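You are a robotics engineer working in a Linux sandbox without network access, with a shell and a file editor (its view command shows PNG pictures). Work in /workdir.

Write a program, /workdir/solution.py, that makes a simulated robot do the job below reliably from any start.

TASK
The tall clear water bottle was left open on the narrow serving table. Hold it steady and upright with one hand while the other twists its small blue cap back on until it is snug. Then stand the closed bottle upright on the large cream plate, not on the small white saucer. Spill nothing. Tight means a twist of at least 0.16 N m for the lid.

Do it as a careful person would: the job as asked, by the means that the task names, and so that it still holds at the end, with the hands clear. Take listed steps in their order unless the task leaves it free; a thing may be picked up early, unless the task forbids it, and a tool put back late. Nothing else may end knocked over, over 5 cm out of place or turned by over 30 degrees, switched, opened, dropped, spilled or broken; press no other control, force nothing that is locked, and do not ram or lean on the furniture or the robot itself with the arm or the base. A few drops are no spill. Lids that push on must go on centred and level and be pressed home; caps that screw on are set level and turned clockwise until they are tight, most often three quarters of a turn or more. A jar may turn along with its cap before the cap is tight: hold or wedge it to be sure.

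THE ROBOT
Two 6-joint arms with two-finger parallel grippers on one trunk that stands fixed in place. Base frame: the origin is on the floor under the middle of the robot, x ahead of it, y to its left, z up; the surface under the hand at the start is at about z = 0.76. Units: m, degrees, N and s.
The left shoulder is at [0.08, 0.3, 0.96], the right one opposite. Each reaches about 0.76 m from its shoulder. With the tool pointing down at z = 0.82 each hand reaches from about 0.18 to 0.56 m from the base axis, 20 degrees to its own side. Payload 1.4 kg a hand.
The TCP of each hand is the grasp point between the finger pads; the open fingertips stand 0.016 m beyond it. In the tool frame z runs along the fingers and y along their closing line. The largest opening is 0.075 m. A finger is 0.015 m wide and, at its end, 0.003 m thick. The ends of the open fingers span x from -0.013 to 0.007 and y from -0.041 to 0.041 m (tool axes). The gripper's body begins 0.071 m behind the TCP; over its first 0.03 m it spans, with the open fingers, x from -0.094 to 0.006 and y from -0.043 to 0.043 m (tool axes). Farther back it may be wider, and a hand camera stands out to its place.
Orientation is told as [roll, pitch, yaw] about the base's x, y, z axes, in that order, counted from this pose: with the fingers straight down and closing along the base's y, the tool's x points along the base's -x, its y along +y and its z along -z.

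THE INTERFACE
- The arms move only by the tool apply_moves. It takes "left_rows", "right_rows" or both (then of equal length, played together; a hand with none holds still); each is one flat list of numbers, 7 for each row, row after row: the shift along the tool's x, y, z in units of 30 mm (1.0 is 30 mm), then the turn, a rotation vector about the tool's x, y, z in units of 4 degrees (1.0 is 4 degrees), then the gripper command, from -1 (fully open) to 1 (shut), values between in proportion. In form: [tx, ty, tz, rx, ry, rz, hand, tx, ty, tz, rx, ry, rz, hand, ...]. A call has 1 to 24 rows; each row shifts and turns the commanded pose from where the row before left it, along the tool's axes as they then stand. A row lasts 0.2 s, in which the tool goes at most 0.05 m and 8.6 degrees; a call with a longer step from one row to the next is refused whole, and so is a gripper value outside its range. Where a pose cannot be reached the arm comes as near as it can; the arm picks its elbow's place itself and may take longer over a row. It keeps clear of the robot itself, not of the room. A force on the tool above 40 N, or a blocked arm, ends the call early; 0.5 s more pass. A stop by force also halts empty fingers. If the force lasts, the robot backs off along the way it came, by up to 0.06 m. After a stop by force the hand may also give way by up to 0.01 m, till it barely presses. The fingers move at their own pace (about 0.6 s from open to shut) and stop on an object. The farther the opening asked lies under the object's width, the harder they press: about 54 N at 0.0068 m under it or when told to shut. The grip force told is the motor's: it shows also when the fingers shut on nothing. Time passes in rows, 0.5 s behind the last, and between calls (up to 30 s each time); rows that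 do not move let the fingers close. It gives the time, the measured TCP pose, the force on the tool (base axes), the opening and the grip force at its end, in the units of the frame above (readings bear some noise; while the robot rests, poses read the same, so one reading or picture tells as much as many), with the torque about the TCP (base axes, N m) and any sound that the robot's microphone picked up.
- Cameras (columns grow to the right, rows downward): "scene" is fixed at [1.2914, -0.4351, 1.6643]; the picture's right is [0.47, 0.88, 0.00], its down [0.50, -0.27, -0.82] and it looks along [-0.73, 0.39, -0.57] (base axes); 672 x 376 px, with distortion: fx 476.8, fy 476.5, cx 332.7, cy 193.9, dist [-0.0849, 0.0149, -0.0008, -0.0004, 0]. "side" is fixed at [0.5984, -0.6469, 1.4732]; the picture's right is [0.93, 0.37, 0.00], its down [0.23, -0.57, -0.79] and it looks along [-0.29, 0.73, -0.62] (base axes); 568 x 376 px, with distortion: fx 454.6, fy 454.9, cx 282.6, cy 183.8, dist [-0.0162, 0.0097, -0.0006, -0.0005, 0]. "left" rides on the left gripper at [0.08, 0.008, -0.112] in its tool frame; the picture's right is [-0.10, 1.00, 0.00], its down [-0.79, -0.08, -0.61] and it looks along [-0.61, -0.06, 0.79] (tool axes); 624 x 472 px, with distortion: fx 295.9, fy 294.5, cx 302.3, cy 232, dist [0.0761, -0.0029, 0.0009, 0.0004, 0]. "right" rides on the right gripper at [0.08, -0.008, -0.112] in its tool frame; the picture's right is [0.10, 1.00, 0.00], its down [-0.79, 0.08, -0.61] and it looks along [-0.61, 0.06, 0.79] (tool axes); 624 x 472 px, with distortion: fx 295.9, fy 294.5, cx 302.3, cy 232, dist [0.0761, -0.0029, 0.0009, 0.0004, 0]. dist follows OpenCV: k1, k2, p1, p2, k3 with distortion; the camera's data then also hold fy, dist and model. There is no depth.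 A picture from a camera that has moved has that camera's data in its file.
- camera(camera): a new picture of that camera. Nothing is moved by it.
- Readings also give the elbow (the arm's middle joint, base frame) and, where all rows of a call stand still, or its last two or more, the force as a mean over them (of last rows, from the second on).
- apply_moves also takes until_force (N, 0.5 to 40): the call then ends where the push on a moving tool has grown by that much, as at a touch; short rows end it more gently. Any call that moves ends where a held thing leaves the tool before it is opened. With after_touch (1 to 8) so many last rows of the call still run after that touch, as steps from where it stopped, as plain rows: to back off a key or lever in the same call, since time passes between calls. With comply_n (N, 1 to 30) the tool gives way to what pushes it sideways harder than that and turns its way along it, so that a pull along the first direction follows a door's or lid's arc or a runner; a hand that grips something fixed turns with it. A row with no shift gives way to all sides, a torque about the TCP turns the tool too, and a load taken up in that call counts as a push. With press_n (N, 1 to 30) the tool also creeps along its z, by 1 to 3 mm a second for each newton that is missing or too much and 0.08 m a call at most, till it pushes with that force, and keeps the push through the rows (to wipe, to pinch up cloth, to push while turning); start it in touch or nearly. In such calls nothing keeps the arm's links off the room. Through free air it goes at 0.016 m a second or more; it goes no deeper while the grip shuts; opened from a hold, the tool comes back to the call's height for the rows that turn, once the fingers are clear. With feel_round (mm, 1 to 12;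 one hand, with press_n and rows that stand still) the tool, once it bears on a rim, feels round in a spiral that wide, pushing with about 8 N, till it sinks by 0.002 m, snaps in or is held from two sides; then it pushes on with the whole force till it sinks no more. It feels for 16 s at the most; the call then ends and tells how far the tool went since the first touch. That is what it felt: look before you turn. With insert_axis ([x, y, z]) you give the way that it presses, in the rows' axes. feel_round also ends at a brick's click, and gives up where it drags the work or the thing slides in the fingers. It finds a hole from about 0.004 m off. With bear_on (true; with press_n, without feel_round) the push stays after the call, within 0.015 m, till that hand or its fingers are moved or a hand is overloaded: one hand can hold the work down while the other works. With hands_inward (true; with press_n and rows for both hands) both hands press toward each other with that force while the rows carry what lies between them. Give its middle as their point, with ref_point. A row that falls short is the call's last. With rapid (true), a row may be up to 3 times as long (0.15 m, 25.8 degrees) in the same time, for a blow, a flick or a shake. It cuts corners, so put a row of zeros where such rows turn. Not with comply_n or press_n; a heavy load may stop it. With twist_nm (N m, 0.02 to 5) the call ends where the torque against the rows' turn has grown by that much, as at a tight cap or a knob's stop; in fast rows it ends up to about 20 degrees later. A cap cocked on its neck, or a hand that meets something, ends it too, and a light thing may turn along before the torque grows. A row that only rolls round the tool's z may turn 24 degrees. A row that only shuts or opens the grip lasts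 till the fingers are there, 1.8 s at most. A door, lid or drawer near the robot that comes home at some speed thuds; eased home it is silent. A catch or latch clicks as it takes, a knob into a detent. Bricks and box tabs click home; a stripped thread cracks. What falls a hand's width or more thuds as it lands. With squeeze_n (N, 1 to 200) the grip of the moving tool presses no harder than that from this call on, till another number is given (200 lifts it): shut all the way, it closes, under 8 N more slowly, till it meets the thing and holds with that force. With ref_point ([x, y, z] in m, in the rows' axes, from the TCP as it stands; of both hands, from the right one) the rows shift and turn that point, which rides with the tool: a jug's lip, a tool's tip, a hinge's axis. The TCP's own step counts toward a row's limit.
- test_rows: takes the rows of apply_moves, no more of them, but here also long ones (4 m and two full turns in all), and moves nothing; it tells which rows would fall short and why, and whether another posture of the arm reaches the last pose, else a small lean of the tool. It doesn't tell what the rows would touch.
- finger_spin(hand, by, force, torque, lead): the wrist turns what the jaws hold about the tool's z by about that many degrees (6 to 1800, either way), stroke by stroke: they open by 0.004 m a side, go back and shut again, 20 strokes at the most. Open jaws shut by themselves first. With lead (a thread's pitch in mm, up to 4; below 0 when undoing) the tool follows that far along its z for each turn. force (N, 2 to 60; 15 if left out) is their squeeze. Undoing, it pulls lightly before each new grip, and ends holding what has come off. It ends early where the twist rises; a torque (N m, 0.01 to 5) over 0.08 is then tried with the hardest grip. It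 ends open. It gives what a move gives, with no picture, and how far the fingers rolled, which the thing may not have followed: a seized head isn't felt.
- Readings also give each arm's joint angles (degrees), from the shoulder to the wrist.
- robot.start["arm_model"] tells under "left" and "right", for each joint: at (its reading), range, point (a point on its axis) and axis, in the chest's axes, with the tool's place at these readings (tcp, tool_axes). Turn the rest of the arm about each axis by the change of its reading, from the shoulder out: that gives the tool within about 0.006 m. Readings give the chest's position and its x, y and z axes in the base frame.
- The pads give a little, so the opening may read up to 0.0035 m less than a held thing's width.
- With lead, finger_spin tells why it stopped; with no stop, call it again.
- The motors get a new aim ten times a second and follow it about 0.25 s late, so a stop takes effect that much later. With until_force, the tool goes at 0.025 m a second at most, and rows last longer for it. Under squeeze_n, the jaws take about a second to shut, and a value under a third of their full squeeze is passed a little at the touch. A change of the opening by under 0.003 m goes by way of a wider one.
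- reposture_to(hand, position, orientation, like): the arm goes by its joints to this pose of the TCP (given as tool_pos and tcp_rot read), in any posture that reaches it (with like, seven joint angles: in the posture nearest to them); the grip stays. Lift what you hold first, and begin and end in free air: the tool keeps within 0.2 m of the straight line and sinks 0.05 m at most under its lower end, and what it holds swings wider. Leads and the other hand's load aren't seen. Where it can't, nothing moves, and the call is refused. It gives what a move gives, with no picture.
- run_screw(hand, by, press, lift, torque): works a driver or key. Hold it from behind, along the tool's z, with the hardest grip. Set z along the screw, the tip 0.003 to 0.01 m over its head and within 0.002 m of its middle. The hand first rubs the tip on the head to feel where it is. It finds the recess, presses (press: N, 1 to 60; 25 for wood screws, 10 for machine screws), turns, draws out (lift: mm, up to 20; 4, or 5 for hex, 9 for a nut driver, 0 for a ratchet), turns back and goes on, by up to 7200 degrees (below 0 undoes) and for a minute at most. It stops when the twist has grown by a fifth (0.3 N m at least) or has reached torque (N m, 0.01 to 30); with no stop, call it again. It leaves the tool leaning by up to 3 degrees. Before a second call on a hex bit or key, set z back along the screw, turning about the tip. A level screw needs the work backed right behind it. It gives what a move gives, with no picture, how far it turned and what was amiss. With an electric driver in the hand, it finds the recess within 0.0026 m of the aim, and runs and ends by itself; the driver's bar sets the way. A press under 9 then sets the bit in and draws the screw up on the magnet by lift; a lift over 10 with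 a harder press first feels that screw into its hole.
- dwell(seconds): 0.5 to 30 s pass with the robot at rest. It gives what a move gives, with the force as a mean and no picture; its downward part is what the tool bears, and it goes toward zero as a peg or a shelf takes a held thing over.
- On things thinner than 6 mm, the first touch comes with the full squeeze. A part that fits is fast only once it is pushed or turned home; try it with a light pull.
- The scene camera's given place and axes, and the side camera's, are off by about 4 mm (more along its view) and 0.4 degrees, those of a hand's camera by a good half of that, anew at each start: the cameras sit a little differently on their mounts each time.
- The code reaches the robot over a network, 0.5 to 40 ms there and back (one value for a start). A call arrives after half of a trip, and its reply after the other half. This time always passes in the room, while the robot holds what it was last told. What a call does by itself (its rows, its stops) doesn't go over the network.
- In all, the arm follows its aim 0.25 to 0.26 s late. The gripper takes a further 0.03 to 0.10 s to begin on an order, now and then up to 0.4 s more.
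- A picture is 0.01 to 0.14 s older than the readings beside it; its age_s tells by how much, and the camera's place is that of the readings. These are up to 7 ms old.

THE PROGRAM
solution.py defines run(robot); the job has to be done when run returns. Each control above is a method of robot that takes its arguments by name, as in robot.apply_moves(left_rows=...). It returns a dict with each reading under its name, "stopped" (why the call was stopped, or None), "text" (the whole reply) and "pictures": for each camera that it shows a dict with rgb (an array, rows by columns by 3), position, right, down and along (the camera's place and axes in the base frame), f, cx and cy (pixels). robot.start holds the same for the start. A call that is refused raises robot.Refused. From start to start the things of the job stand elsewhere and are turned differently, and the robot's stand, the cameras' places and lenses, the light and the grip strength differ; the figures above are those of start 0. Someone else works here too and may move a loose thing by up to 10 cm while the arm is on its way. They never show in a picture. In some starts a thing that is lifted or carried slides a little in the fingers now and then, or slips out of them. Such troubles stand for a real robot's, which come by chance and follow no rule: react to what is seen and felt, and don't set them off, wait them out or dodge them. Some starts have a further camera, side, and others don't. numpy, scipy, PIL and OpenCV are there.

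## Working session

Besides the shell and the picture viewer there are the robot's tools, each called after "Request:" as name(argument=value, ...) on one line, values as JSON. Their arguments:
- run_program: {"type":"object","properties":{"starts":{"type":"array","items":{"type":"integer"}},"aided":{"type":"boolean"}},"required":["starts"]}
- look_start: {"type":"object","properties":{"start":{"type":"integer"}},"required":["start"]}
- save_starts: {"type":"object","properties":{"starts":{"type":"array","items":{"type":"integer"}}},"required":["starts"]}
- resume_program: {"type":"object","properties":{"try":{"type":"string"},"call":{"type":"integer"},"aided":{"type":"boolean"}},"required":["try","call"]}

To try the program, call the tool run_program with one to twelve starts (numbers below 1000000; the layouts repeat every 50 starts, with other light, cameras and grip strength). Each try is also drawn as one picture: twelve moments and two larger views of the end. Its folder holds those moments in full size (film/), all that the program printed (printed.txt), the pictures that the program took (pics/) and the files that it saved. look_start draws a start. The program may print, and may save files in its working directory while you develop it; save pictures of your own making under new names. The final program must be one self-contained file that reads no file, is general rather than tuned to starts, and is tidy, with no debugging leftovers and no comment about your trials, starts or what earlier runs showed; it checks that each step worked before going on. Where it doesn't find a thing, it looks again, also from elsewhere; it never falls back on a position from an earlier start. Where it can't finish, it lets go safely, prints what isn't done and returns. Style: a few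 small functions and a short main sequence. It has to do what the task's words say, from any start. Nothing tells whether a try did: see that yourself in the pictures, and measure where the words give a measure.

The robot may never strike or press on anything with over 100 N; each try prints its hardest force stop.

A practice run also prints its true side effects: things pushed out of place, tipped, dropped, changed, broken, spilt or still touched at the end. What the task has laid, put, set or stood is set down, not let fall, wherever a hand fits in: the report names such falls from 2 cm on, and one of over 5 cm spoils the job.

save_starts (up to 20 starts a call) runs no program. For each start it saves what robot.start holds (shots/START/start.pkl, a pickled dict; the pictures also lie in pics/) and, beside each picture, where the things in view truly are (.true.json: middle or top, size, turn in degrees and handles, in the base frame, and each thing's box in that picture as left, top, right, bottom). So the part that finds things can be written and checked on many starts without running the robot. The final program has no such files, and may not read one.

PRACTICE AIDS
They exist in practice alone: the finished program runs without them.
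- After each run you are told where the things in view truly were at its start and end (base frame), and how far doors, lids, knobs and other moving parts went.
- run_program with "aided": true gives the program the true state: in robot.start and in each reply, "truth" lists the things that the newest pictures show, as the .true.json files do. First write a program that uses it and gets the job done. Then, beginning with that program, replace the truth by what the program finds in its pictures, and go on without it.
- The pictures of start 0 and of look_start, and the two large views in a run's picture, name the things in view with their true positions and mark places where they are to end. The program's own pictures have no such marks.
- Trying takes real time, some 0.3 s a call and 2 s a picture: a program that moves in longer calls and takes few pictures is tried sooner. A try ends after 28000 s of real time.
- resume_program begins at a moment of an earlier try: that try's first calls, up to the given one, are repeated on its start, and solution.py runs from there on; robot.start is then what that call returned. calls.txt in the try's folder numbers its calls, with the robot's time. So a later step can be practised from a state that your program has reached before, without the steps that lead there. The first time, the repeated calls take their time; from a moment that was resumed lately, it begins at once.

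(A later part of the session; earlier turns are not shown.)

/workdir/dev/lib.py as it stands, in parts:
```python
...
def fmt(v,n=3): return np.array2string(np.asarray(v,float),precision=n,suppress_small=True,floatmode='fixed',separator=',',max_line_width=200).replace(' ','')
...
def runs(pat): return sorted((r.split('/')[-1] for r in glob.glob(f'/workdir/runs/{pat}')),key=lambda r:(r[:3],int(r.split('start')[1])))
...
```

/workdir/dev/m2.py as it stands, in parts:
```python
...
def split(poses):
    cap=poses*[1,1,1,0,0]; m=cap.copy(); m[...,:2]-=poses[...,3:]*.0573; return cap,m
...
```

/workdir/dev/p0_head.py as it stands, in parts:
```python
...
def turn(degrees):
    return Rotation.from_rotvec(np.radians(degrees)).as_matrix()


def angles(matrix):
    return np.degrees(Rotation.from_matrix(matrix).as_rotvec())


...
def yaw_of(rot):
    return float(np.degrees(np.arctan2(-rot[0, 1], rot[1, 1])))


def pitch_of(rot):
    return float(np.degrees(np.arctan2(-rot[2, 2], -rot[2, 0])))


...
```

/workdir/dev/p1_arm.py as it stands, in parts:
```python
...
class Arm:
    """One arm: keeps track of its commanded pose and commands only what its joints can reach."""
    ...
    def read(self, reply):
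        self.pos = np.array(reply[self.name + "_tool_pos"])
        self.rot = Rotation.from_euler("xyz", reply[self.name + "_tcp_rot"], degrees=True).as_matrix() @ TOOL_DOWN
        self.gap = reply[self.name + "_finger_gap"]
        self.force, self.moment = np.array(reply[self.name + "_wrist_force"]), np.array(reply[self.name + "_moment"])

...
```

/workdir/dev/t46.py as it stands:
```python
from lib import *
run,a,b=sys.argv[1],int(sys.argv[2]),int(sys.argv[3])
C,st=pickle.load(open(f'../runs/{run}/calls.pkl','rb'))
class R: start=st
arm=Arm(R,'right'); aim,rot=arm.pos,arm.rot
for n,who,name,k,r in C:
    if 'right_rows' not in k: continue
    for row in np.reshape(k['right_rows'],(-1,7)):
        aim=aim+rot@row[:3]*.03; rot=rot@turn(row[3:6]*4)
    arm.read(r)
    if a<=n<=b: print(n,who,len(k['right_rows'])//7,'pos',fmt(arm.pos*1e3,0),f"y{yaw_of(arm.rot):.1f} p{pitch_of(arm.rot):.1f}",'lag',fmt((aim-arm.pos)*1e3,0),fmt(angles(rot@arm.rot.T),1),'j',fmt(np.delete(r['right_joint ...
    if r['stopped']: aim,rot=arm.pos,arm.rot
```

```bash
cd /workdir/dev; timeout 100 python t46.py 046_start196 112 200; echo; timeout 100 python t46.py 046_start224 100 195; python - <<'E'
import pickle
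C,st=pickle.load(open('../runs/046_start196/calls.pkl','rb'))
print(st['arm_model']['right'])
E
```

```text
112 land 2 pos [411.,96.,1000.] y47.9 p40.3 lag [1.,-1.,-5.] [-0.1,-0.0,0.2] j [48.5,22.8,84.1,23.4,90.4,0.5] cmd [-0.1,0.2,1.0,-1.1,-0.1,-0.4] 
113 land 2 pos [410.,96.,997.] y48.0 p40.4 lag [2.,-1.,-7.] [-0.3,-0.3,0.1] j [48.5,22.9,84.7,22.9,90.1,0.7] cmd [-0.1,0.2,1.2,-1.5,0.2,-0.6] 
114 land 2 pos [411.,97.,997.] y48.0 p40.1 lag [1.,-2.,-11.] [-0.5,-0.1,0.1] j [48.5,22.9,84.9,22.3,90.1,0.6] cmd [-0.1,0.3,1.8,-1.8,0.2,-0.5] 
116 swing 1 pos [412.,98.,997.] y48.4 p39.7 lag [0.,-3.,-13.] [-0.6,0.4,-0.3] j [48.5,22.9,85.2,21.6,90.1,0.2] cmd [-0.1,0.3,1.9,-1.5,0.2,-0.1] 
117 stroke 1 pos [411.,98.,998.] y48.5 p39.6 lag [1.,0.,-1.] [-0.0,0.1,-0.1] j [48.6,22.8,85.1,21.7,90.1,0.0] cmd [-0.1,0.1,-0.1,0.0,-0.0,0.1] 
118 stroke 1 pos [411.,98.,998.] y48.5 p39.6 lag [1.,-0.,-1.] [0.0,0.2,-0.1] j [48.6,22.8,85.1,21.7,90.1,0.0] cmd [-0.1,0.1,-0.1,0.0,-0.0,0.1] 
119 regrip 1 pos [409.,98.,1006.] y48.7 p41.4 lag [1.,-1.,-5.] [-0.5,0.3,-0.2] j [48.7,23.6,81.2,26.6,90.0,0.1] cmd [-0.1,0.4,0.1,0.1,0.1,-0.0] 
120 swing 10 pos [420.,97.,1012.] y108.3 p41.4 lag [-2.,-2.,-11.] [-1.3,1.8,0.3] j [38.4,54.0,24.6,78.4,45.8,-61.5] cmd [-0.2,2.4,-2.6,2.7,-0.2,-0.4] 
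122 regrip 4 pos [435.,106.,1008.] y107.8 p40.0 lag [-12.,-10.,1.] [-2.2,2.8,-0.2] j [38.0,56.4,21.9,75.6,45.4,-61.0] cmd [-0.1,-0.8,0.1,4.2,0.1,0.1] 
123 regrip 1 pos [434.,105.,1009.] y107.5 p40.0 lag [-21.,-18.,1.] [-3.7,4.7,-0.1] j [38.0,56.4,21.6,75.9,45.6,-60.8] cmd [-0.1,-1.3,0.4,6.9,-0.1,-0.0] 
124 regrip 1 pos [428.,101.,1013.] y107.4 p40.4 lag [-22.,-20.,-3.] [-4.4,5.6,0.0] j [38.0,55.2,22.5,77.2,45.6,-60.5] cmd [-0.1,-0.9,0.4,7.8,-0.0,-0.3] 
125 regrip 1 pos [428.,101.,1019.] y107.5 p40.1 lag [-26.,-22.,-12.] [-5.8,7.4,-0.2] j [38.0,54.4,22.9,76.9,45.5,-60.7] cmd [-0.1,-0.8,2.2,8.1,0.1,-0.0] 
127 regrip 7 pos [434.,105.,998.] y108.1 p40.4 lag [-10.,-9.,1.] [-2.0,2.2,0.0] j [37.9,57.0,22.8,75.9,45.3,-61.5] cmd [-0.0,-0.2,-0.8,4.1,0.2,-0.3] 
128 regrip 1 pos [435.,106.,1006.] y108.1 p39.9 lag [-19.,-18.,-6.] [-4.5,5.0,-0.1] j [37.9,56.6,22.0,75.6,45.2,-61.7] cmd [-0.1,-0.3,0.0,7.1,0.4,-0.3] 
129 regrip 1 pos [433.,104.,1000.] y108.3 p40.6 lag [-26.,-23.,-5.] [-5.6,6.5,-0.3] j [37.9,57.0,22.3,76.4,45.4,-62.0] cmd [-0.2,-1.1,1.1,8.6,0.4,-0.1] 
130 regrip 1 pos [417.,90.,995.] y108.1 p42.4 lag [-17.,-16.,-2.] [-3.7,4.3,-0.2] j [37.9,54.2,27.4,78.9,45.6,-61.6] cmd [-0.2,-0.4,-0.0,6.1,0.3,-0.1] 
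131 back_off 1 pos [417.,90.,996.] y108.1 p42.3 lag [-17.,-16.,-2.] [-3.8,4.3,-0.2] j [37.9,54.2,27.3,78.9,45.6,-61.6] cmd [-0.2,-0.4,0.1,6.1,0.3,-0.1] 
132 park 3 pos [412.,87.,1017.] y106.9 p41.8 lag [-18.,-15.,1.] [-3.3,3.9,-0.1] j [38.0,51.3,27.9,79.3,45.8,-59.9] cmd [-0.0,-1.0,0.4,5.7,0.1,-0.0] 
133 park 5 pos [388.,71.,1030.] y105.1 p60.3 lag [-10.,-10.,-1.] [-2.3,1.5,-0.1] j [45.2,44.5,31.9,82.5,67.6,-57.4] cmd [0.2,-1.0,1.2,2.5,0.7,0.1] 
134 park 24 pos [309.,-377.,1080.] y-15.1 p69.4 lag [-4.,-1.,-2.] [0.1,0.3,-0.6] j [-17.4,-7.5,88.2,78.7,89.2,-2.1] cmd [-0.4,-0.5,0.8,-0.0,0.1,0.2] 
135 park 3 pos [297.,-384.,1081.] y-19.8 p69.9 lag [-2.,-1.,-1.] [0.0,0.1,-0.2] j [-19.6,-8.9,89.0,79.8,90.1,0.2] cmd [-0.4,-0.3,0.5,-0.1,-0.1,-0.2] 
136 tighten_cap 24 pos [447.,-54.,1053.] y32.1 p49.2 lag [4.,3.,-1.] [0.2,-0.7,0.4] j [32.5,14.7,78.0,46.5,90.1,0.4] cmd [0.0,0.5,-0.2,-0.9,-0.1,-0.4] 
137 tighten_cap 11 pos [408.,93.,1045.] y48.3 p42.7 lag [2.,3.,-1.] [0.5,-0.5,0.3] j [48.5,24.5,70.1,38.1,90.2,0.2] cmd [0.1,0.1,0.5,-1.3,-0.2,-0.2] 
138 tighten_cap 1 pos [411.,97.,1048.] y48.5 p41.4 lag [-0.,2.,-5.] [-0.1,0.0,0.3] j [48.5,24.5,70.2,36.7,90.0,0.0] cmd [0.2,0.3,0.6,-0.8,-0.1,-0.1] 
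139 tighten_cap 1 pos [410.,98.,1045.] y48.7 p41.5 lag [-0.,1.,-6.] [-0.4,0.2,0.2] j [48.7,24.5,70.7,36.3,90.0,0.0] cmd [0.0,0.3,0.6,-0.5,-0.1,-0.2] 
140 tighten_cap 1 pos [410.,98.,1045.] y48.6 p41.6 lag [-0.,0.,-6.] [-0.6,0.3,0.2] j [48.6,24.5,70.9,36.2,90.0,0.1] cmd [0.1,0.4,0.4,-0.1,-0.1,-0.2] 
142 regrip 5 pos [412.,99.,1008.] y48.4 p41.7 lag [0.,0.,-6.] [-0.3,0.1,0.2] j [48.5,24.5,79.0,28.2,90.0,0.1] cmd [0.0,0.3,0.8,-0.8,-0.1,-0.2] 
143 swing 10 pos [421.,98.,1008.] y108.3 p41.5 lag [-2.,-2.,-7.] [-0.9,1.5,0.1] j [38.4,54.6,24.2,78.3,45.9,-61.4] cmd [-0.1,1.8,-2.2,2.2,-0.3,-0.2] 
145 regrip 4 pos [433.,109.,1009.] y107.5 p39.8 lag [-11.,-9.,-3.] [-2.3,2.7,0.0] j [38.4,56.7,21.2,75.5,45.6,-60.2] cmd [-0.0,-0.7,0.8,3.4,0.1,-0.1] 
146 regrip 1 pos [425.,104.,999.] y107.6 p41.0 lag [-12.,-11.,6.] [-1.9,2.1,0.0] j [38.5,56.6,23.0,77.0,45.6,-60.2] cmd [-0.1,-0.8,-1.0,4.7,0.2,-0.2] 
147 regrip 1 pos [426.,104.,1007.] y107.5 p40.5 lag [-16.,-14.,4.] [-2.8,3.0,0.0] j [38.4,55.7,23.0,76.7,45.6,-60.2] cmd [-0.0,-0.7,-1.0,6.0,0.2,-0.2] 
148 regrip 1 pos [430.,107.,1021.] y107.5 p39.5 lag [-23.,-19.,-10.] [-5.3,6.0,-0.0] j [38.4,55.2,21.4,76.0,45.6,-60.2] cmd [-0.0,-0.3,0.6,7.8,0.3,-0.2] 
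150 regrip 5 pos [430.,108.,997.] y107.8 p40.7 lag [-10.,-7.,4.] [-1.4,1.6,0.2] j [38.5,57.3,22.3,76.1,45.7,-60.5] cmd [0.1,-0.7,-0.3,3.1,0.0,-0.1] 
151 regrip 1 pos [425.,103.,1000.] y107.8 p41.1 lag [-12.,-7.,4.] [-1.7,2.0,0.3] j [38.5,56.0,23.7,77.0,45.7,-60.5] cmd [0.2,-0.1,-1.7,4.5,0.0,-0.2] 
152 regrip 1 pos [425.,105.,1009.] y107.9 p40.6 lag [-15.,-11.,-3.] [-3.0,3.5,0.4] j [38.6,55.6,22.8,76.9,45.7,-60.5] cmd [0.2,0.1,-0.8,5.5,0.1,-0.2] 
153 regrip 1 pos [429.,109.,1017.] y108.1 p39.7 lag [-23.,-17.,-18.] [-5.7,6.7,0.2] j [38.6,55.4,21.8,75.8,45.6,-60.8] cmd [0.2,0.8,0.2,7.9,0.2,-0.1] 
154 back_off 1 pos [430.,109.,1015.] y108.1 p39.8 lag [-24.,-17.,-16.] [-5.6,6.6,0.1] j [38.6,55.6,21.8,75.8,45.6,-60.8] cmd [0.2,0.6,0.2,7.9,0.2,-0.1] 
155 park 3 pos [428.,108.,1018.] y107.4 p39.7 lag [-29.,-21.,6.] [-4.5,5.4,0.1] j [38.6,56.2,19.9,76.9,45.6,-59.8] cmd [0.3,-3.0,2.1,7.7,0.2,0.2] 
156 park 5 pos [393.,86.,1028.] y105.7 p59.2 lag [-13.,-13.,-2.] [-3.1,2.4,-0.2] j [46.0,47.2,28.0,81.6,67.8,-57.3] cmd [0.2,-1.2,1.6,3.4,0.5,0.2] 
157 park 24 pos [316.,-372.,1078.] y-12.4 p69.3 lag [-3.,-1.,-1.] [-0.4,0.2,-0.7] j [-16.2,-6.8,88.2,78.0,88.3,-3.5] cmd [-0.1,-0.4,0.5,-0.0,0.6,0.4] 
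158 park 4 pos [297.,-385.,1081.] y-19.8 p70.1 lag [-2.,-0.,-1.] [-0.1,-0.1,-0.2] j [-19.8,-8.7,88.9,79.9,89.8,0.0] cmd [-0.2,-0.5,0.6,-0.2,0.2,0.0] 
159 tighten_cap 24 pos [451.,-53.,1054.] y32.2 p49.1 lag [2.,3.,-0.] [0.2,-0.5,0.3] j [32.3,15.7,76.6,46.8,89.9,0.1] cmd [0.2,0.3,-0.0,-0.8,0.1,-0.1] 
160 tighten_cap 11 pos [413.,96.,1048.] y48.1 p42.3 lag [-1.,4.,-3.] [0.1,-0.3,0.4] j [48.2,25.5,68.1,38.7,89.9,0.1] cmd [0.4,0.1,0.7,-1.1,0.1,-0.1] 
161 tighten_cap 1 pos [413.,99.,1048.] y48.4 p41.6 lag [-2.,3.,-6.] [-0.3,-0.1,0.4] j [48.4,25.6,68.4,37.6,89.8,0.1] cmd [0.4,0.2,0.9,-0.9,0.3,-0.2] 
162 tighten_cap 1 pos [412.,100.,1046.] y48.7 p41.7 lag [-1.,2.,-6.] [-0.5,-0.0,0.2] j [48.6,25.6,68.8,37.4,89.9,0.0] cmd [0.4,0.2,0.8,-0.8,0.3,-0.2] 
163 tighten_cap 1 pos [412.,100.,1046.] y48.7 p41.8 lag [-1.,1.,-7.] [-0.6,0.0,0.1] j [48.6,25.6,69.0,37.3,89.9,0.0] cmd [0.3,0.3,0.6,-0.5,0.4,-0.2] 
165 regrip 5 pos [413.,100.,1001.] y48.6 p42.7 lag [-0.,-1.,1.] [0.5,-0.5,0.1] j [48.6,25.6,78.6,28.5,89.9,0.0] cmd [-0.1,-0.8,1.2,-1.1,-0.0,-0.1] 
166 swing 9 pos [419.,98.,1005.] y103.2 p41.9 lag [1.,-1.,-3.] [-0.2,0.6,0.3] j [38.8,47.2,39.2,67.5,48.0,-54.5] cmd [-0.2,1.5,-2.4,1.8,-0.3,-0.6] 
168 regrip 2 pos [423.,97.,1002.] y103.2 p42.0 lag [1.,-0.,-4.] [-0.2,0.7,0.4] j [38.6,48.0,38.2,67.7,48.0,-54.8] cmd [-0.3,1.5,-1.6,1.3,-0.4,-0.6] 
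169 regrip 1 pos [424.,97.,999.] y103.5 p41.9 lag [1.,-1.,-5.] [-0.3,0.6,0.4] j [38.4,49.3,36.6,68.9,47.6,-55.3] cmd [-0.2,1.1,-1.1,0.9,-0.4,-0.5] 
170 regrip 1 pos [425.,97.,999.] y103.6 p41.9 lag [0.,-0.,-6.] [-0.4,0.7,0.3] j [38.3,49.4,36.4,69.0,47.6,-55.4] cmd [-0.2,1.2,-1.0,1.0,-0.4,-0.5] 
171 regrip 1 pos [424.,96.,996.] y103.8 p42.0 lag [0.,-0.,-4.] [-0.2,0.3,0.0] j [38.2,50.0,35.9,69.8,47.3,-55.8] cmd [-0.0,0.5,-0.1,-0.0,-0.1,-0.1] 
173 regrip 1 pos [421.,95.,983.] y103.7 p42.6 lag [1.,0.,8.] [0.9,-1.4,-0.1] j [38.3,49.2,40.0,67.6,47.3,-55.5] cmd [0.0,-1.8,1.7,-1.6,0.3,0.1] 
174 regrip 1 pos [422.,96.,994.] y103.6 p41.7 lag [1.,-1.,5.] [0.3,-0.9,-0.1] j [38.4,47.3,41.5,65.8,47.4,-55.3] cmd [-0.1,-1.1,1.0,-0.7,0.3,-0.1] 
175 regrip 1 pos [422.,95.,991.] y103.5 p41.8 lag [1.,-1.,6.] [0.2,-1.0,-0.0] j [38.3,46.9,42.8,65.2,47.4,-55.3] cmd [-0.0,-0.6,-0.1,-0.0,0.4,-0.2] 
177 regrip 1 pos [421.,94.,994.] y103.6 p41.7 lag [1.,-0.,3.] [0.1,-0.9,-0.1] j [38.3,46.7,42.5,65.5,47.4,-55.3] cmd [-0.0,-0.4,0.2,-0.3,0.4,-0.2] 
178 swing 9 pos [411.,98.,1000.] y49.1 p41.7 lag [3.,-3.,-5.] [-1.3,-1.3,-0.5] j [48.2,24.3,81.3,26.1,88.8,0.0] cmd [0.2,0.0,1.1,-1.0,1.7,-0.9] 
179 stroke 1 pos [411.,98.,1000.] y49.1 p41.7 lag [0.,-0.,-0.] [-0.2,-0.2,0.0] j [48.1,24.3,81.3,26.1,88.6,0.2] cmd [0.1,0.0,-0.0,-0.0,0.2,-0.2] 
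180 stroke 1 pos [412.,98.,1000.] y49.0 p41.7 lag [-0.,0.,-0.] [-0.2,-0.2,0.1] j [48.0,24.3,81.3,26.1,88.5,0.2] cmd [0.2,0.0,-0.0,-0.0,0.3,-0.2] 
181 regrip 1 pos [413.,97.,1000.] y48.9 p41.7 lag [1.,-1.,-4.] [-0.5,-0.1,0.0] j [48.1,24.3,81.3,26.1,89.1,-0.3] cmd [0.0,0.3,0.3,-0.3,0.3,-0.3] 
182 swing 9 pos [420.,94.,997.] y103.2 p42.2 lag [2.,0.,-1.] [0.1,0.2,0.4] j [38.5,46.3,42.4,65.8,48.0,-54.8] cmd [-0.2,1.2,-2.0,1.3,-0.4,-0.6] 
184 regrip 1 pos [422.,96.,998.] y103.2 p42.0 lag [1.,0.,-5.] [-0.2,0.7,0.4] j [38.5,46.8,41.3,65.9,48.1,-54.8] cmd [-0.1,1.3,-1.5,1.2,-0.5,-0.5] 
185 regrip 1 pos [422.,96.,996.] y103.5 p41.9 lag [0.,0.,-6.] [-0.3,0.6,0.4] j [38.4,47.7,40.1,66.8,47.7,-55.2] cmd [-0.1,1.2,-1.0,0.8,-0.4,-0.5] 
186 regrip 1 pos [422.,95.,992.] y103.8 p42.2 lag [0.,1.,-4.] [-0.0,0.6,0.1] j [38.4,48.3,39.7,67.4,47.6,-55.7] cmd [-0.1,0.8,-0.6,0.2,-0.4,-0.1] 
187 regrip 1 pos [422.,96.,993.] y103.8 p42.1 lag [0.,1.,-4.] [0.0,0.7,-0.1] j [38.4,48.3,39.5,67.4,47.6,-55.7] cmd [-0.1,0.7,-0.4,0.0,-0.4,0.2] 
189 regrip 1 pos [421.,94.,983.] y103.5 p42.6 lag [1.,0.,8.] [0.8,-1.0,0.1] j [38.4,48.0,42.1,66.2,47.7,-55.3] cmd [-0.1,-0.9,-0.0,-0.4,-0.1,-0.1] 
190 regrip 1 pos [422.,95.,993.] y103.6 p41.9 lag [-0.,-0.,5.] [0.5,-0.6,0.1] j [38.3,47.4,41.4,66.0,47.5,-55.4] cmd [-0.0,-0.7,0.1,-0.0,-0.0,-0.1] 
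191 regrip 1 pos [421.,94.,990.] y103.5 p42.0 lag [0.,1.,7.] [0.5,-0.8,0.1] j [38.3,46.9,42.8,65.6,47.5,-55.4] cmd [-0.0,-0.5,-0.5,0.0,0.0,-0.1] 
192 regrip 1 pos [421.,95.,994.] y103.6 p41.8 lag [1.,-0.,4.] [0.3,-0.5,0.0] j [38.4,46.8,42.2,65.6,47.5,-55.4] cmd [-0.1,-0.2,-0.5,0.3,0.1,-0.2] 
194 regrip 2 pos [421.,96.,992.] y103.7 p41.9 lag [0.,0.,-0.] [-0.1,0.1,-0.1] j [38.4,46.9,42.5,65.4,47.5,-55.4] cmd [0.1,0.3,-0.6,0.4,0.1,0.1] 
196 regrip 1 pos [420.,95.,990.] y103.4 p42.1 lag [1.,1.,2.] [0.2,-0.4,0.1] j [38.4,47.2,42.4,65.7,47.6,-55.2] cmd [0.1,0.0,-0.5,0.1,0.0,-0.1] 
197 swing 9 pos [412.,98.,997.] y49.1 p41.8 lag [1.,-1.,-7.] [-1.1,-0.9,-0.5] j [47.9,24.5,81.8,25.6,88.2,0.3] cmd [0.4,0.2,0.9,-1.0,1.6,-0.5] 
198 stroke 1 pos [412.,98.,997.] y49.1 p41.8 lag [0.,-0.,-0.] [-0.1,-0.1,-0.0] j [47.9,24.5,81.7,25.6,88.0,0.3] cmd [0.0,-0.0,0.0,-0.0,0.2,-0.0] 
199 stroke 1 pos [412.,98.,997.] y49.1 p41.8 lag [-0.,0.,-0.] [-0.1,-0.1,-0.0] j [47.8,24.5,81.7,25.6,88.0,0.3] cmd [0.1,-0.0,0.0,-0.0,0.2,-0.0] 
200 regrip 1 pos [413.,97.,996.] y49.0 p41.8 lag [-1.,0.,-4.] [-0.5,-0.3,0.1] j [48.0,24.5,81.9,25.5,89.0,-0.2] cmd [0.2,0.1,0.6,-0.6,0.4,-0.4] 

100 land 2 pos [492.,98.,971.] y43.6 p40.9 lag [0.,-1.,-11.] [-0.6,0.7,0.1] j [42.5,38.0,67.2,25.7,89.2,-0.8] cmd [-0.1,0.7,0.7,-0.5,-0.2,-0.1] 
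101 land 2 pos [493.,99.,971.] y43.7 p40.1 lag [-1.,-2.,-14.] [-1.1,1.3,-0.0] j [42.5,37.6,68.4,24.1,89.1,-0.9] cmd [-0.1,1.2,0.3,0.3,-0.1,0.0] 
103 swing 2 pos [492.,99.,971.] y34.0 p39.7 lag [-1.,-1.,-16.] [-0.6,2.1,-1.4] j [44.6,37.7,68.4,24.1,98.4,6.3] cmd [0.0,1.7,-0.5,1.0,0.5,1.8] 
104 stroke 1 pos [492.,99.,972.] y34.4 p39.7 lag [0.,-0.,-1.] [0.2,0.1,-0.4] j [44.6,37.6,68.4,24.2,98.4,5.9] cmd [0.0,0.1,-0.1,-0.0,0.1,0.4] 
105 stroke 1 pos [492.,99.,972.] y34.3 p39.6 lag [0.,-0.,-1.] [0.2,0.2,-0.3] j [44.7,37.6,68.4,24.1,98.6,6.0] cmd [-0.1,0.1,-0.1,0.1,-0.1,0.3] 
106 regrip 1 pos [487.,95.,976.] y34.5 p41.8 lag [2.,1.,-0.] [0.2,0.4,-0.2] j [44.5,37.7,65.9,28.6,97.6,6.4] cmd [-0.2,0.8,-1.3,0.7,-0.2,0.3] 
107 swing 9 pos [493.,90.,975.] y87.4 p42.9 lag [3.,2.,1.] [0.9,-0.4,0.2] j [34.7,58.5,25.7,62.8,54.2,-41.6] cmd [-0.1,0.7,-1.1,-0.4,-0.6,0.0] 
109 regrip 5 pos [492.,91.,963.] y87.4 p40.5 lag [-7.,-3.,-9.] [-1.4,2.7,0.2] j [34.8,48.7,48.4,46.2,54.2,-41.5] cmd [0.1,0.8,-0.4,2.4,-0.4,0.2] 
110 regrip 1 pos [487.,86.,953.] y87.4 p41.7 lag [-9.,-2.,-6.] [-1.2,3.1,0.3] j [34.8,48.5,50.2,46.4,54.2,-41.5] cmd [0.1,1.2,-1.8,3.5,-0.8,0.3] 
111 regrip 1 pos [486.,86.,953.] y87.5 p42.1 lag [-10.,-2.,-5.] [-1.0,3.2,0.3] j [34.9,49.2,48.6,48.0,54.2,-41.5] cmd [0.1,1.2,-1.7,3.5,-1.0,0.5] 
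112 regrip 1 pos [485.,86.,954.] y87.5 p42.4 lag [-10.,-1.,-5.] [-0.6,3.3,0.4] j [34.9,49.7,47.4,49.2,54.2,-41.5] cmd [0.1,0.8,-0.9,2.8,-1.3,0.6] 
114 back_off 1 pos [485.,86.,954.] y87.5 p42.4 lag [-10.,-1.,-5.] [-0.6,3.3,0.4] j [34.9,49.7,47.4,49.3,54.2,-41.5] cmd [0.1,0.8,-0.9,2.7,-1.3,0.6] 
115 park 3 pos [477.,82.,980.] y87.7 p43.8 lag [-2.,4.,-1.] [0.6,1.1,0.1] j [34.9,52.4,35.4,60.9,53.9,-41.6] cmd [0.1,1.0,-1.3,0.5,-1.0,0.7] 
116 park 5 pos [442.,58.,1015.] y85.9 p59.1 lag [-2.,1.,4.] [-0.0,-0.1,0.3] j [40.6,49.9,26.3,77.7,71.9,-42.5] cmd [0.2,1.7,-4.3,2.6,0.1,-0.2] 
117 park 23 pos [298.,-386.,1080.] y-19.3 p69.5 lag [-4.,0.,-0.] [0.2,0.5,-0.7] j [-19.9,-8.9,89.5,79.0,89.8,-0.5] cmd [-0.1,-0.3,0.0,0.7,0.2,0.5] 
118 tighten_cap 24 pos [501.,-98.,1036.] y25.0 p50.4 lag [3.,3.,0.] [0.1,-0.4,-0.1] j [24.5,21.7,72.2,46.6,89.7,-0.3] cmd [0.3,0.5,-0.7,-0.4,0.3,0.3] 
119 tighten_cap 13 pos [489.,92.,1020.] y42.5 p42.2 lag [1.,4.,-2.] [0.1,-0.2,0.1] j [42.4,38.7,54.0,39.4,89.9,0.0] cmd [0.2,0.6,-0.4,-0.3,0.1,0.0] 
120 tighten_cap 1 pos [490.,95.,1020.] y42.6 p41.8 lag [0.,3.,-3.] [-0.1,0.0,0.1] j [42.6,39.1,53.7,39.0,89.9,0.0] cmd [0.2,0.7,-0.5,-0.1,0.2,0.0] 
121 tighten_cap 1 pos [490.,96.,1020.] y42.7 p41.7 lag [1.,2.,-5.] [-0.2,0.2,-0.0] j [42.7,39.0,53.8,38.8,90.0,0.0] cmd [0.1,0.8,-0.5,0.1,0.1,0.0] 
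122 tighten_cap 1 pos [490.,96.,1020.] y42.7 p41.6 lag [1.,2.,-6.] [-0.4,0.4,-0.1] j [42.6,39.0,53.9,38.7,90.0,0.0] cmd [0.1,1.0,-0.6,0.3,0.1,0.1] 
124 regrip 5 pos [487.,92.,969.] y42.6 p42.9 lag [-1.,1.,7.] [0.6,-0.7,0.1] j [42.5,37.5,67.2,28.2,90.0,0.0] cmd [0.1,-0.7,0.2,-0.4,-0.0,-0.0] 
125 swing 7 pos [492.,89.,975.] y87.4 p42.5 lag [-0.,1.,1.] [0.5,-0.1,0.2] j [34.7,55.6,31.5,59.4,54.1,-41.5] cmd [-0.1,-0.1,0.2,-0.3,-0.5,-0.1] 
127 regrip 3 pos [490.,89.,956.] y87.5 p42.9 lag [-0.,3.,8.] [0.9,-0.7,0.1] j [34.8,53.2,40.3,53.7,54.1,-41.4] cmd [0.2,-0.2,-1.0,0.1,-0.3,0.2] 
128 regrip 1 pos [490.,91.,963.] y87.3 p42.0 lag [-1.,2.,8.] [0.6,-0.4,0.4] j [34.9,52.7,40.0,53.2,54.0,-41.0] cmd [0.2,0.1,-1.6,0.8,-0.4,-0.0] 
129 regrip 1 pos [490.,91.,963.] y87.4 p42.1 lag [-1.,3.,8.] [0.7,-0.3,0.5] j [34.9,52.7,39.9,53.4,54.0,-41.2] cmd [0.2,0.2,-2.0,1.0,-0.5,0.0] 
131 regrip 2 pos [492.,94.,973.] y87.4 p42.5 lag [1.,4.,2.] [0.5,-0.6,0.2] j [35.1,58.3,26.7,61.6,54.0,-41.0] cmd [0.2,1.3,-2.8,0.7,0.0,0.1] 
132 regrip 1 pos [495.,98.,975.] y87.6 p41.9 lag [-1.,3.,3.] [0.3,-0.3,0.2] j [35.2,59.8,23.8,62.1,54.0,-40.9] cmd [0.3,0.7,-1.8,0.5,0.0,0.2] 
133 regrip 1 pos [494.,99.,973.] y87.6 p41.9 lag [-1.,2.,5.] [0.2,-0.3,0.1] j [35.3,59.7,24.4,61.7,54.0,-40.8] cmd [0.3,0.4,-1.7,0.8,0.0,0.1] 
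134 regrip 1 pos [494.,98.,973.] y87.5 p42.0 lag [-2.,3.,7.] [0.2,-0.5,0.2] j [35.3,58.9,26.0,61.0,53.9,-40.9] cmd [0.3,1.2,-3.8,2.0,0.2,0.2] 
136 regrip 1 pos [494.,98.,972.] y87.5 p42.1 lag [0.,2.,4.] [0.3,-0.3,-0.1] j [35.3,59.1,25.6,61.2,54.0,-40.8] cmd [0.1,1.5,-3.6,1.5,0.1,0.3] 
137 regrip 1 pos [494.,99.,978.] y87.3 p41.4 lag [0.,3.,2.] [-0.0,-0.2,-0.0] j [35.3,58.2,26.4,60.2,54.0,-40.3] cmd [0.3,2.1,-4.4,2.2,0.2,0.1] 
138 regrip 1 pos [494.,101.,981.] y87.4 p41.1 lag [-1.,2.,-3.] [-0.5,0.3,-0.1] j [35.4,58.2,25.8,60.3,54.0,-40.3] cmd [0.3,2.2,-3.8,2.1,0.3,0.1] 
139 regrip 1 pos [493.,99.,974.] y87.2 p42.2 lag [1.,3.,-0.] [0.2,-0.5,0.1] j [35.4,60.7,22.1,63.3,54.2,-40.4] cmd [0.3,0.1,-0.1,-0.7,0.2,0.1] 
141 regrip 1 pos [496.,98.,971.] y87.3 p41.5 lag [-2.,0.,-0.] [-0.5,0.5,0.3] j [35.2,56.9,30.5,57.6,54.0,-40.6] cmd [0.1,1.4,-2.9,2.3,0.0,-0.2] 
142 regrip 1 pos [491.,96.,964.] y87.5 p43.2 lag [0.,3.,7.] [0.8,-1.2,0.3] j [35.3,60.0,25.1,62.5,54.0,-40.8] cmd [0.2,-0.9,0.7,-1.0,0.0,-0.2] 
143 regrip 1 pos [494.,99.,972.] y87.6 p41.7 lag [-0.,1.,4.] [0.2,-0.3,0.3] j [35.4,57.4,29.2,58.6,54.0,-40.9] cmd [0.1,0.7,-2.3,1.4,0.0,-0.1] 
144 regrip 1 pos [492.,97.,971.] y87.6 p42.2 lag [1.,3.,5.] [0.4,-0.7,0.3] j [35.3,58.3,27.5,60.5,54.0,-40.9] cmd [0.2,0.5,-1.8,0.4,-0.0,-0.1] 
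145 regrip 1 pos [496.,99.,981.] y87.3 p41.0 lag [-3.,1.,-5.] [-0.7,1.0,0.6] j [35.2,56.6,29.2,58.2,54.1,-40.7] cmd [0.3,2.2,-3.5,2.7,-0.1,-0.3] 
146 swing 9 pos [487.,98.,972.] y33.5 p42.2 lag [1.,8.,2.] [1.9,0.6,-0.9] j [45.5,39.2,64.1,29.9,100.5,6.5] cmd [0.2,1.2,-2.1,0.2,-0.5,2.0] 
147 stroke 1 pos [488.,97.,972.] y33.6 p42.3 lag [-1.,2.,-0.] [0.3,0.1,-0.1] j [45.4,39.1,64.1,29.9,100.5,6.1] cmd [0.1,0.2,-0.1,-0.1,-0.1,0.3] 
148 stroke 1 pos [486.,96.,969.] y33.7 p42.6 lag [1.,2.,3.] [0.5,-0.2,-0.2] j [45.4,39.1,64.8,29.6,100.3,6.0] cmd [0.1,0.2,-0.8,0.2,0.1,0.4] 
149 regrip 2 pos [488.,101.,982.] y33.9 p42.0 lag [2.,2.,1.] [0.4,0.3,-0.1] j [45.0,39.3,61.8,31.4,98.5,7.1] cmd [-0.1,0.7,-1.4,0.7,-0.2,0.5] 
150 swing 9 pos [490.,95.,981.] y87.0 p42.5 lag [3.,2.,1.] [0.8,-0.6,0.4] j [35.4,58.8,24.0,63.2,54.5,-40.3] cmd [-0.2,1.2,-2.0,0.1,-0.5,-0.4] 
152 regrip 5 pos [488.,91.,966.] y87.7 p40.6 lag [-3.,-4.,-6.] [-1.4,1.6,-0.1] j [34.9,49.1,46.8,48.0,53.5,-41.1] cmd [-0.1,0.9,-1.2,2.5,0.2,-0.3] 
153 regrip 1 pos [482.,85.,959.] y87.6 p42.4 lag [1.,-1.,-5.] [-0.6,0.7,-0.1] j [34.8,49.3,46.8,50.6,53.8,-41.4] cmd [-0.1,1.1,-1.4,1.2,0.0,-0.1] 
154 regrip 1 pos [483.,85.,959.] y87.6 p42.6 lag [3.,0.,-4.] [-0.1,0.2,-0.0] j [34.8,50.0,45.3,51.6,53.8,-41.4] cmd [-0.1,1.0,-0.9,0.2,-0.0,-0.1] 
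155 regrip 1 pos [484.,86.,960.] y87.5 p42.4 lag [3.,1.,-4.] [0.1,-0.1,-0.0] j [34.8,50.0,45.5,51.1,53.8,-41.4] cmd [-0.1,1.1,-1.1,0.0,-0.1,-0.1] 
157 regrip 5 pos [491.,94.,964.] y87.7 p43.2 lag [4.,5.,9.] [1.2,-1.6,-0.2] j [35.1,60.1,25.1,62.7,53.8,-41.3] cmd [0.2,0.9,-3.1,-0.0,0.2,0.5] 
158 regrip 1 pos [501.,102.,985.] y87.2 p40.0 lag [-3.,2.,-5.] [-0.9,0.7,0.1] j [35.1,58.3,25.8,58.7,53.8,-40.5] cmd [0.4,2.2,-3.8,2.6,0.4,0.1] 
159 regrip 1 pos [493.,99.,968.] y87.3 p42.1 lag [1.,3.,2.] [-0.2,-0.4,0.2] j [35.3,58.3,28.4,59.3,54.0,-40.5] cmd [0.4,2.9,-6.4,3.3,0.4,-0.1] 
160 regrip 1 pos [495.,100.,971.] y87.6 p42.0 lag [-0.,2.,2.] [0.0,-0.5,0.0] j [35.3,60.2,23.9,61.7,54.0,-40.8] cmd [0.4,0.7,-1.9,0.7,0.4,0.1] 
162 regrip 1 pos [494.,98.,966.] y87.4 p42.5 lag [1.,3.,8.] [0.6,-0.7,0.2] j [35.2,59.6,25.8,61.1,54.1,-40.8] cmd [0.2,1.2,-3.8,1.7,-0.0,0.1] 
163 regrip 1 pos [495.,99.,977.] y87.3 p41.7 lag [-1.,2.,3.] [0.3,-0.4,0.2] j [35.3,59.9,23.1,62.1,54.1,-40.6] cmd [0.2,0.3,-1.1,0.3,-0.0,0.1] 
164 regrip 1 pos [494.,99.,975.] y87.6 p41.9 lag [-1.,3.,3.] [0.4,-0.4,0.1] j [35.3,60.0,23.5,62.1,54.1,-40.8] cmd [0.3,0.5,-1.5,0.3,-0.1,0.2] 
165 regrip 1 pos [493.,98.,966.] y87.6 p42.6 lag [1.,5.,11.] [1.1,-1.3,0.1] j [35.4,60.1,24.9,61.7,54.1,-40.7] cmd [0.3,0.4,-2.9,0.6,-0.0,0.2] 
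167 regrip 1 pos [494.,97.,967.] y87.3 p42.4 lag [1.,2.,10.] [0.7,-0.8,0.1] j [35.2,58.8,27.2,60.3,54.1,-40.7] cmd [0.1,1.7,-5.2,2.5,-0.1,0.1] 
168 regrip 1 pos [495.,98.,983.] y87.2 p41.2 lag [-0.,3.,2.] [0.1,0.0,0.1] j [35.2,58.3,25.4,60.9,54.1,-40.7] cmd [0.2,1.5,-3.4,1.6,-0.1,0.3] 
169 regrip 1 pos [494.,98.,976.] y87.4 p41.7 lag [-0.,3.,3.] [0.3,-0.3,0.1] j [35.3,58.9,25.4,61.0,54.1,-40.6] cmd [0.2,1.4,-3.4,1.4,-0.1,0.2] 
170 regrip 1 pos [494.,98.,977.] y87.4 p41.7 lag [-0.,3.,4.] [0.4,-0.3,0.0] j [35.3,58.8,25.4,61.0,54.1,-40.6] cmd [0.2,1.5,-3.4,1.3,-0.1,0.3] 
171 regrip 1 pos [496.,102.,985.] y87.5 p40.4 lag [-2.,-0.,-4.] [-0.9,0.9,-0.1] j [35.4,58.4,25.1,59.9,53.8,-40.4] cmd [0.1,1.9,-3.1,2.4,0.2,0.1] 
172 swing 9 pos [488.,100.,979.] y32.9 p41.7 lag [-0.,8.,-1.] [1.7,0.5,-0.3] j [45.7,39.4,62.5,30.7,101.1,7.0] cmd [0.2,0.9,-1.2,-0.2,-0.8,1.5] 
173 stroke 1 pos [490.,98.,979.] y32.6 p41.6 lag [-2.,2.,-0.] [0.3,0.3,0.2] j [45.5,39.2,62.9,30.5,101.3,6.7] cmd [0.2,0.2,-0.5,0.3,-0.3,0.3] 
174 stroke 1 pos [489.,99.,979.] y32.7 p41.5 lag [-1.,1.,-0.] [0.2,0.4,0.2] j [45.6,39.2,62.9,30.4,101.4,6.8] cmd [0.1,0.2,-0.5,0.4,-0.4,0.2] 
175 regrip 2 pos [488.,104.,990.] y32.6 p41.4 lag [1.,2.,-3.] [0.0,0.7,0.0] j [45.5,39.9,59.3,33.0,99.8,8.3] cmd [-0.1,1.2,-1.7,1.0,-0.4,0.3] 
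176 swing 9 pos [489.,98.,978.] y86.8 p42.4 lag [3.,2.,7.] [0.9,-1.0,0.4] j [35.7,57.8,26.7,61.2,54.6,-39.7] cmd [-0.2,1.9,-4.7,1.8,-0.4,-0.5] 
178 back_off 1 pos [489.,99.,979.] y86.8 p42.2 lag [3.,1.,6.] [0.7,-0.8,0.4] j [35.7,57.8,26.8,61.0,54.6,-39.7] cmd [-0.2,1.9,-4.8,2.0,-0.4,-0.5] 
179 park 3 pos [485.,96.,1006.] y86.8 p41.0 lag [1.,1.,5.] [0.5,-0.3,-0.2] j [35.6,55.8,24.6,63.3,54.4,-39.7] cmd [-0.0,1.0,-2.6,0.9,-0.1,0.4] 
180 park 6 pos [446.,64.,1008.] y84.4 p58.3 lag [0.,2.,9.] [0.1,-1.0,0.3] j [40.7,49.8,28.9,74.3,72.0,-40.8] cmd [0.2,2.5,-6.9,3.6,0.4,-0.3] 
181 park 23 pos [297.,-386.,1080.] y-19.3 p69.8 lag [-3.,0.,0.] [0.2,0.2,-0.7] j [-19.9,-8.9,89.4,79.3,89.9,-0.6] cmd [-0.1,-0.3,0.1,0.4,0.1,0.6] 
182 tighten_cap 24 pos [502.,-92.,1044.] y25.5 p50.4 lag [5.,4.,0.] [0.1,-0.4,-0.2] j [25.1,22.9,68.6,49.0,89.6,-0.3] cmd [0.2,1.1,-1.5,-0.2,0.4,0.3] 
183 tighten_cap 13 pos [488.,101.,1032.] y43.2 p42.2 lag [3.,4.,-2.] [0.1,-0.2,0.1] j [43.1,41.5,46.6,44.1,89.9,0.0] cmd [0.1,1.5,-1.9,0.3,0.1,0.0] 
184 tighten_cap 1 pos [491.,104.,1030.] y43.2 p42.0 lag [2.,4.,-2.] [0.0,-0.2,0.1] j [43.2,42.9,44.6,44.4,90.0,0.0] cmd [0.1,1.3,-1.7,0.4,0.1,-0.0] 
186 regrip 7 pos [485.,93.,969.] y42.9 p43.0 lag [2.,0.,8.] [0.6,-0.8,0.3] j [42.8,37.5,67.3,28.2,89.9,0.0] cmd [-0.2,-0.5,-0.5,-0.1,-0.3,-0.4] 
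187 swing 7 pos [490.,89.,982.] y82.7 p41.6 lag [1.,2.,-5.] [-0.3,0.6,0.5] j [35.3,48.7,43.7,50.1,56.8,-36.1] cmd [-0.1,2.2,-3.1,1.8,-0.3,-0.5] 
189 regrip 1 pos [492.,91.,976.] y82.9 p41.9 lag [2.,3.,-2.] [-0.1,0.1,0.4] j [35.3,50.4,41.7,50.9,56.8,-36.2] cmd [0.1,1.9,-3.2,1.5,-0.2,-0.2] 
190 regrip 1 pos [495.,94.,976.] y83.0 p42.1 lag [0.,2.,-3.] [0.0,0.2,0.5] j [35.4,52.8,37.3,53.2,56.8,-36.4] cmd [0.1,1.1,-1.3,0.4,-0.3,-0.2] 
191 regrip 1 pos [494.,94.,974.] y83.1 p42.1 lag [0.,3.,-3.] [0.1,-0.1,0.6] j [35.3,52.5,38.3,52.7,56.5,-36.4] cmd [0.2,0.9,-1.2,0.3,-0.2,-0.3] 
193 regrip 1 pos [493.,94.,970.] y83.5 p42.2 lag [1.,3.,1.] [0.2,-0.3,0.1] j [35.3,52.5,39.0,52.4,56.2,-36.8] cmd [0.2,0.9,-1.9,0.6,0.1,0.1] 
194 swing 8 pos [487.,95.,968.] y34.3 p42.4 lag [3.,4.,1.] [1.2,0.4,-1.1] j [44.7,38.3,66.4,28.3,98.4,6.3] cmd [-0.1,0.9,-1.5,0.2,-0.1,1.5] 
195 stroke 1 pos [486.,95.,968.] y34.7 p42.3 lag [1.,-1.,1.] [0.4,0.4,-0.3] j [44.9,38.1,66.9,27.8,98.7,5.7] cmd [-0.2,0.2,-0.6,0.6,-0.4,0.5] 
{'at': [0.16, 26.56, 0.0, 93.18, 59.48, 89.72, -0.22], 'range': [[-148.0, 173.0], [-88.0, 118.0], [0.0, 0.0], [2.0, 175.0], [-88.0, 88.0], [2.0, 178.0], [-118.0, 118.0]], 'point': [[0.06, -0.3, -0.0409], [0.08, -0.2999, 0.0], [0.08, -0.2999, 0.0], [0.198, -0.2996, 0.2361], [0.4405, -0.2989, 0.1667], [0.481, -0.2988, 0.0932], [0.442, -0.2988, 0.0574]], 'axis': [[0.0, 0.0, 1.0], [-0.0028, 1.0, 0.0], [0.0, 0.0, 0.0], [-0.0028, 1.0, 0.0], [-0.0028, 1.0, 0.0], [-0.9999, -0.0028, -0.0136], [0.0136, 0.005, -0.9999]], 'slides': [False, False, False, False, False, False, False], 'tcp': [0.3998, -0.2984, -0.0742], 'tool_axes': [[-0.9999, -0.0066, -0.0136], [-0.0067, 1.0, 0.0049], [0.0136, 0.005, -0.9999]]}
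```

```bash
cd /workdir/dev; cat > t47.py <<'E'
from lib import *
for run in runs('04[0-26]*')+runs('03[5-9]*'):
    try: C,st=pickle.load(open(f'../runs/{run}/calls.pkl','rb'))
    except Exception: continue
    class R: start=st
    arm=Arm(R,'right'); aim,rot=arm.pos,arm.rot
    out=[]
    for n,who,name,k,r in C:
        if 'right_rows' not in k: continue
        for row in np.reshape(k['right_rows'],(-1,7)):
            aim=aim+rot@row[:3]*.03; rot=rot@turn(row[3:6]*4)
        arm.read(r)
        if who=='regrip':
            j=np.delete(r['right_joint angles'],2)
            out.append((np.linalg.norm(angles(rot@arm.rot.T)),n,pitch_of(arm.rot),yaw_of(arm.rot),j))
        if r['stopped']: aim,rot=arm.pos,arm.rot
    if out:
        o=max(out,key=lambda o:o[0]); ym=max(out,key=lambda o:o[3])
        N=open(f'../runs/{run}/notes.txt').read()
        import re
        c=[np.linalg.norm([float(x) for x in m.split(',')]) for m in re.findall(r'neck_capped \S+ \[(.*?)\]',N)]
        print(run,len(out),f'maxlag {o[0]:.1f} p{o[2]:.0f} y{o[3]:.0f}',fmt(o[4],0),'top',fmt(ym[4],0),f'maxcorr {max(c):.0f}',N.count('TROUBLE'))
E
timeout 500 python t47.py; cat t30.py
```

```text
041_start152 24 maxlag 1.7 p66 y72 [19.,43.,44.,79.,71.,-51.] top [19.,42.,46.,77.,71.,-51.] maxcorr 6 0
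041_start153 23 maxlag 1.1 p84 y68 [15.,35.,58.,84.,85.,-52.] top [16.,34.,59.,83.,85.,-53.] maxcorr 5 1
041_start163 48 maxlag 1.3 p43 y3 [60.,55.,32.,63.,128.,46.] top [47.,36.,67.,32.,72.,-17.] maxcorr 5 0
041_start176 19 maxlag 1.1 p90 y72 [19.,19.,82.,80.,90.,-54.] top [18.,19.,81.,80.,90.,-54.] maxcorr 8 0
041_start194 15 maxlag 1.2 p91 y57 [40.,25.,74.,82.,90.,-18.] top [40.,24.,74.,81.,90.,-18.] maxcorr 3 0
042_start200 22 maxlag 1.4 p73 y74 [33.,44.,41.,81.,78.,-40.] top [32.,44.,41.,81.,78.,-40.] maxcorr 2 0
042_start201 13 maxlag 1.8 p84 y75 [23.,20.,80.,77.,85.,-52.] top [24.,19.,80.,76.,86.,-52.] maxcorr 5 1
042_start202 20 maxlag 1.0 p66 y73 [15.,42.,46.,79.,70.,-56.] top [15.,43.,44.,80.,70.,-56.] maxcorr 5 0
042_start203 19 maxlag 1.3 p84 y70 [16.,35.,58.,85.,85.,-53.] top [16.,34.,59.,83.,85.,-53.] maxcorr 7 0
042_start213 33 maxlag 0.9 p42 y71 [47.,35.,69.,31.,72.,-17.] top [46.,34.,69.,31.,72.,-17.] maxcorr 5 0
042_start217 19 maxlag 1.5 p55 y18 [34.,30.,70.,46.,99.,13.] top [26.,46.,42.,73.,59.,-56.] maxcorr 16 0
042_start224 68 maxlag 1.7 p43 y88 [36.,61.,22.,64.,54.,-41.] top [36.,61.,22.,64.,54.,-41.] maxcorr 22 2
046_start152 42 maxlag 1.4 p66 y79 [15.,41.,49.,80.,69.,-61.] top [15.,42.,46.,81.,69.,-62.] maxcorr 6 1
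046_start153 29 maxlag 0.7 p78 y73 [14.,32.,64.,79.,80.,-59.] top [14.,32.,62.,79.,80.,-59.] maxcorr 5 0
046_start196 63 maxlag 9.5 p40 y108 [38.,54.,23.,77.,46.,-61.] top [38.,57.,22.,76.,45.,-62.] maxcorr 20 2
046_start201 11 maxlag 0.9 p85 y73 [21.,24.,75.,79.,85.,-52.] top [21.,22.,76.,78.,86.,-52.] maxcorr 8 0
046_start204 21 maxlag 0.9 p71 y2 [26.,39.,49.,74.,98.,23.] top [23.,48.,35.,86.,75.,-51.] maxcorr 6 0
046_start205 21 maxlag 1.4 p84 y73 [31.,24.,74.,78.,86.,-42.] top [31.,24.,75.,77.,86.,-42.] maxcorr 5 0
046_start206 29 maxlag 1.0 p66 y81 [18.,42.,44.,82.,69.,-61.] top [17.,43.,43.,83.,68.,-62.] maxcorr 4 0
046_start224 73 maxlag 3.4 p42 y88 [35.,49.,49.,48.,54.,-42.] top [35.,60.,25.,63.,54.,-41.] maxcorr 26 2
039_start151 28 maxlag 25.0 p84 y90 [20.,22.,79.,77.,84.,-71.] top [19.,23.,77.,79.,84.,-72.] maxcorr 9 0
039_start152 35 maxlag 1.4 p66 y79 [15.,41.,47.,81.,69.,-62.] top [15.,40.,50.,79.,68.,-62.] maxcorr 5 0
039_start153 24 maxlag 1.1 p78 y82 [13.,35.,58.,83.,79.,-69.] top [13.,35.,59.,82.,79.,-69.] maxcorr 3 3
039_start154 42 maxlag 1.4 p67 y85 [22.,45.,43.,82.,69.,-61.] top [22.,47.,37.,85.,68.,-62.] maxcorr 9 0
039_start174 68 maxlag 1.7 p43 y85 [38.,52.,43.,50.,57.,-36.] top [38.,54.,37.,53.,56.,-36.] maxcorr 14 2
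from lib import *
import re
exec(compile(re.sub(r'.*#D\n','',open('p3_job.py').read()),'p3','exec'))
class Rb: pass
rb=Rb();rb.start=geo.start(0);L,R=Arm(rb,'left'),Arm(rb,'right')
for s in range(13,50):
    T=geo.truth(s);b,c,p=(at_height(T[NAME[k]]['centre'],TABLE) for k in 'bcp')
    spots=[q for q in table_spots(b,c,p) if .37<apart(q,L.base)<.66]
    cost=lambda q:max(apart(q,R.base),.34)+.1*apart(q,L.base)
    room=lambda q:(q-R.base)@heading(R.bearing(c)+90)
    w=min(spots,key=cost); w2=min(spots,key=lambda q:cost(q)+5*max(0,.135-room(q)))
    print(s,'b',fmt(b[:2],2),'c',fmt(c[:2],2),'p',fmt(p[:2],2),'| bL %.2f bR %.2f room %.2f cR %.2f'%(apart(b,L.base),apart(b,R.base),room(b),apart(c,R.base)),'| w %.2f w2 %.2f'%(apart(w,R.base),apart(w2,R.base)),fmt(w2[:2],2),"hop %.2f room %.2f"%(apart(b,w2),room(w2)))
```

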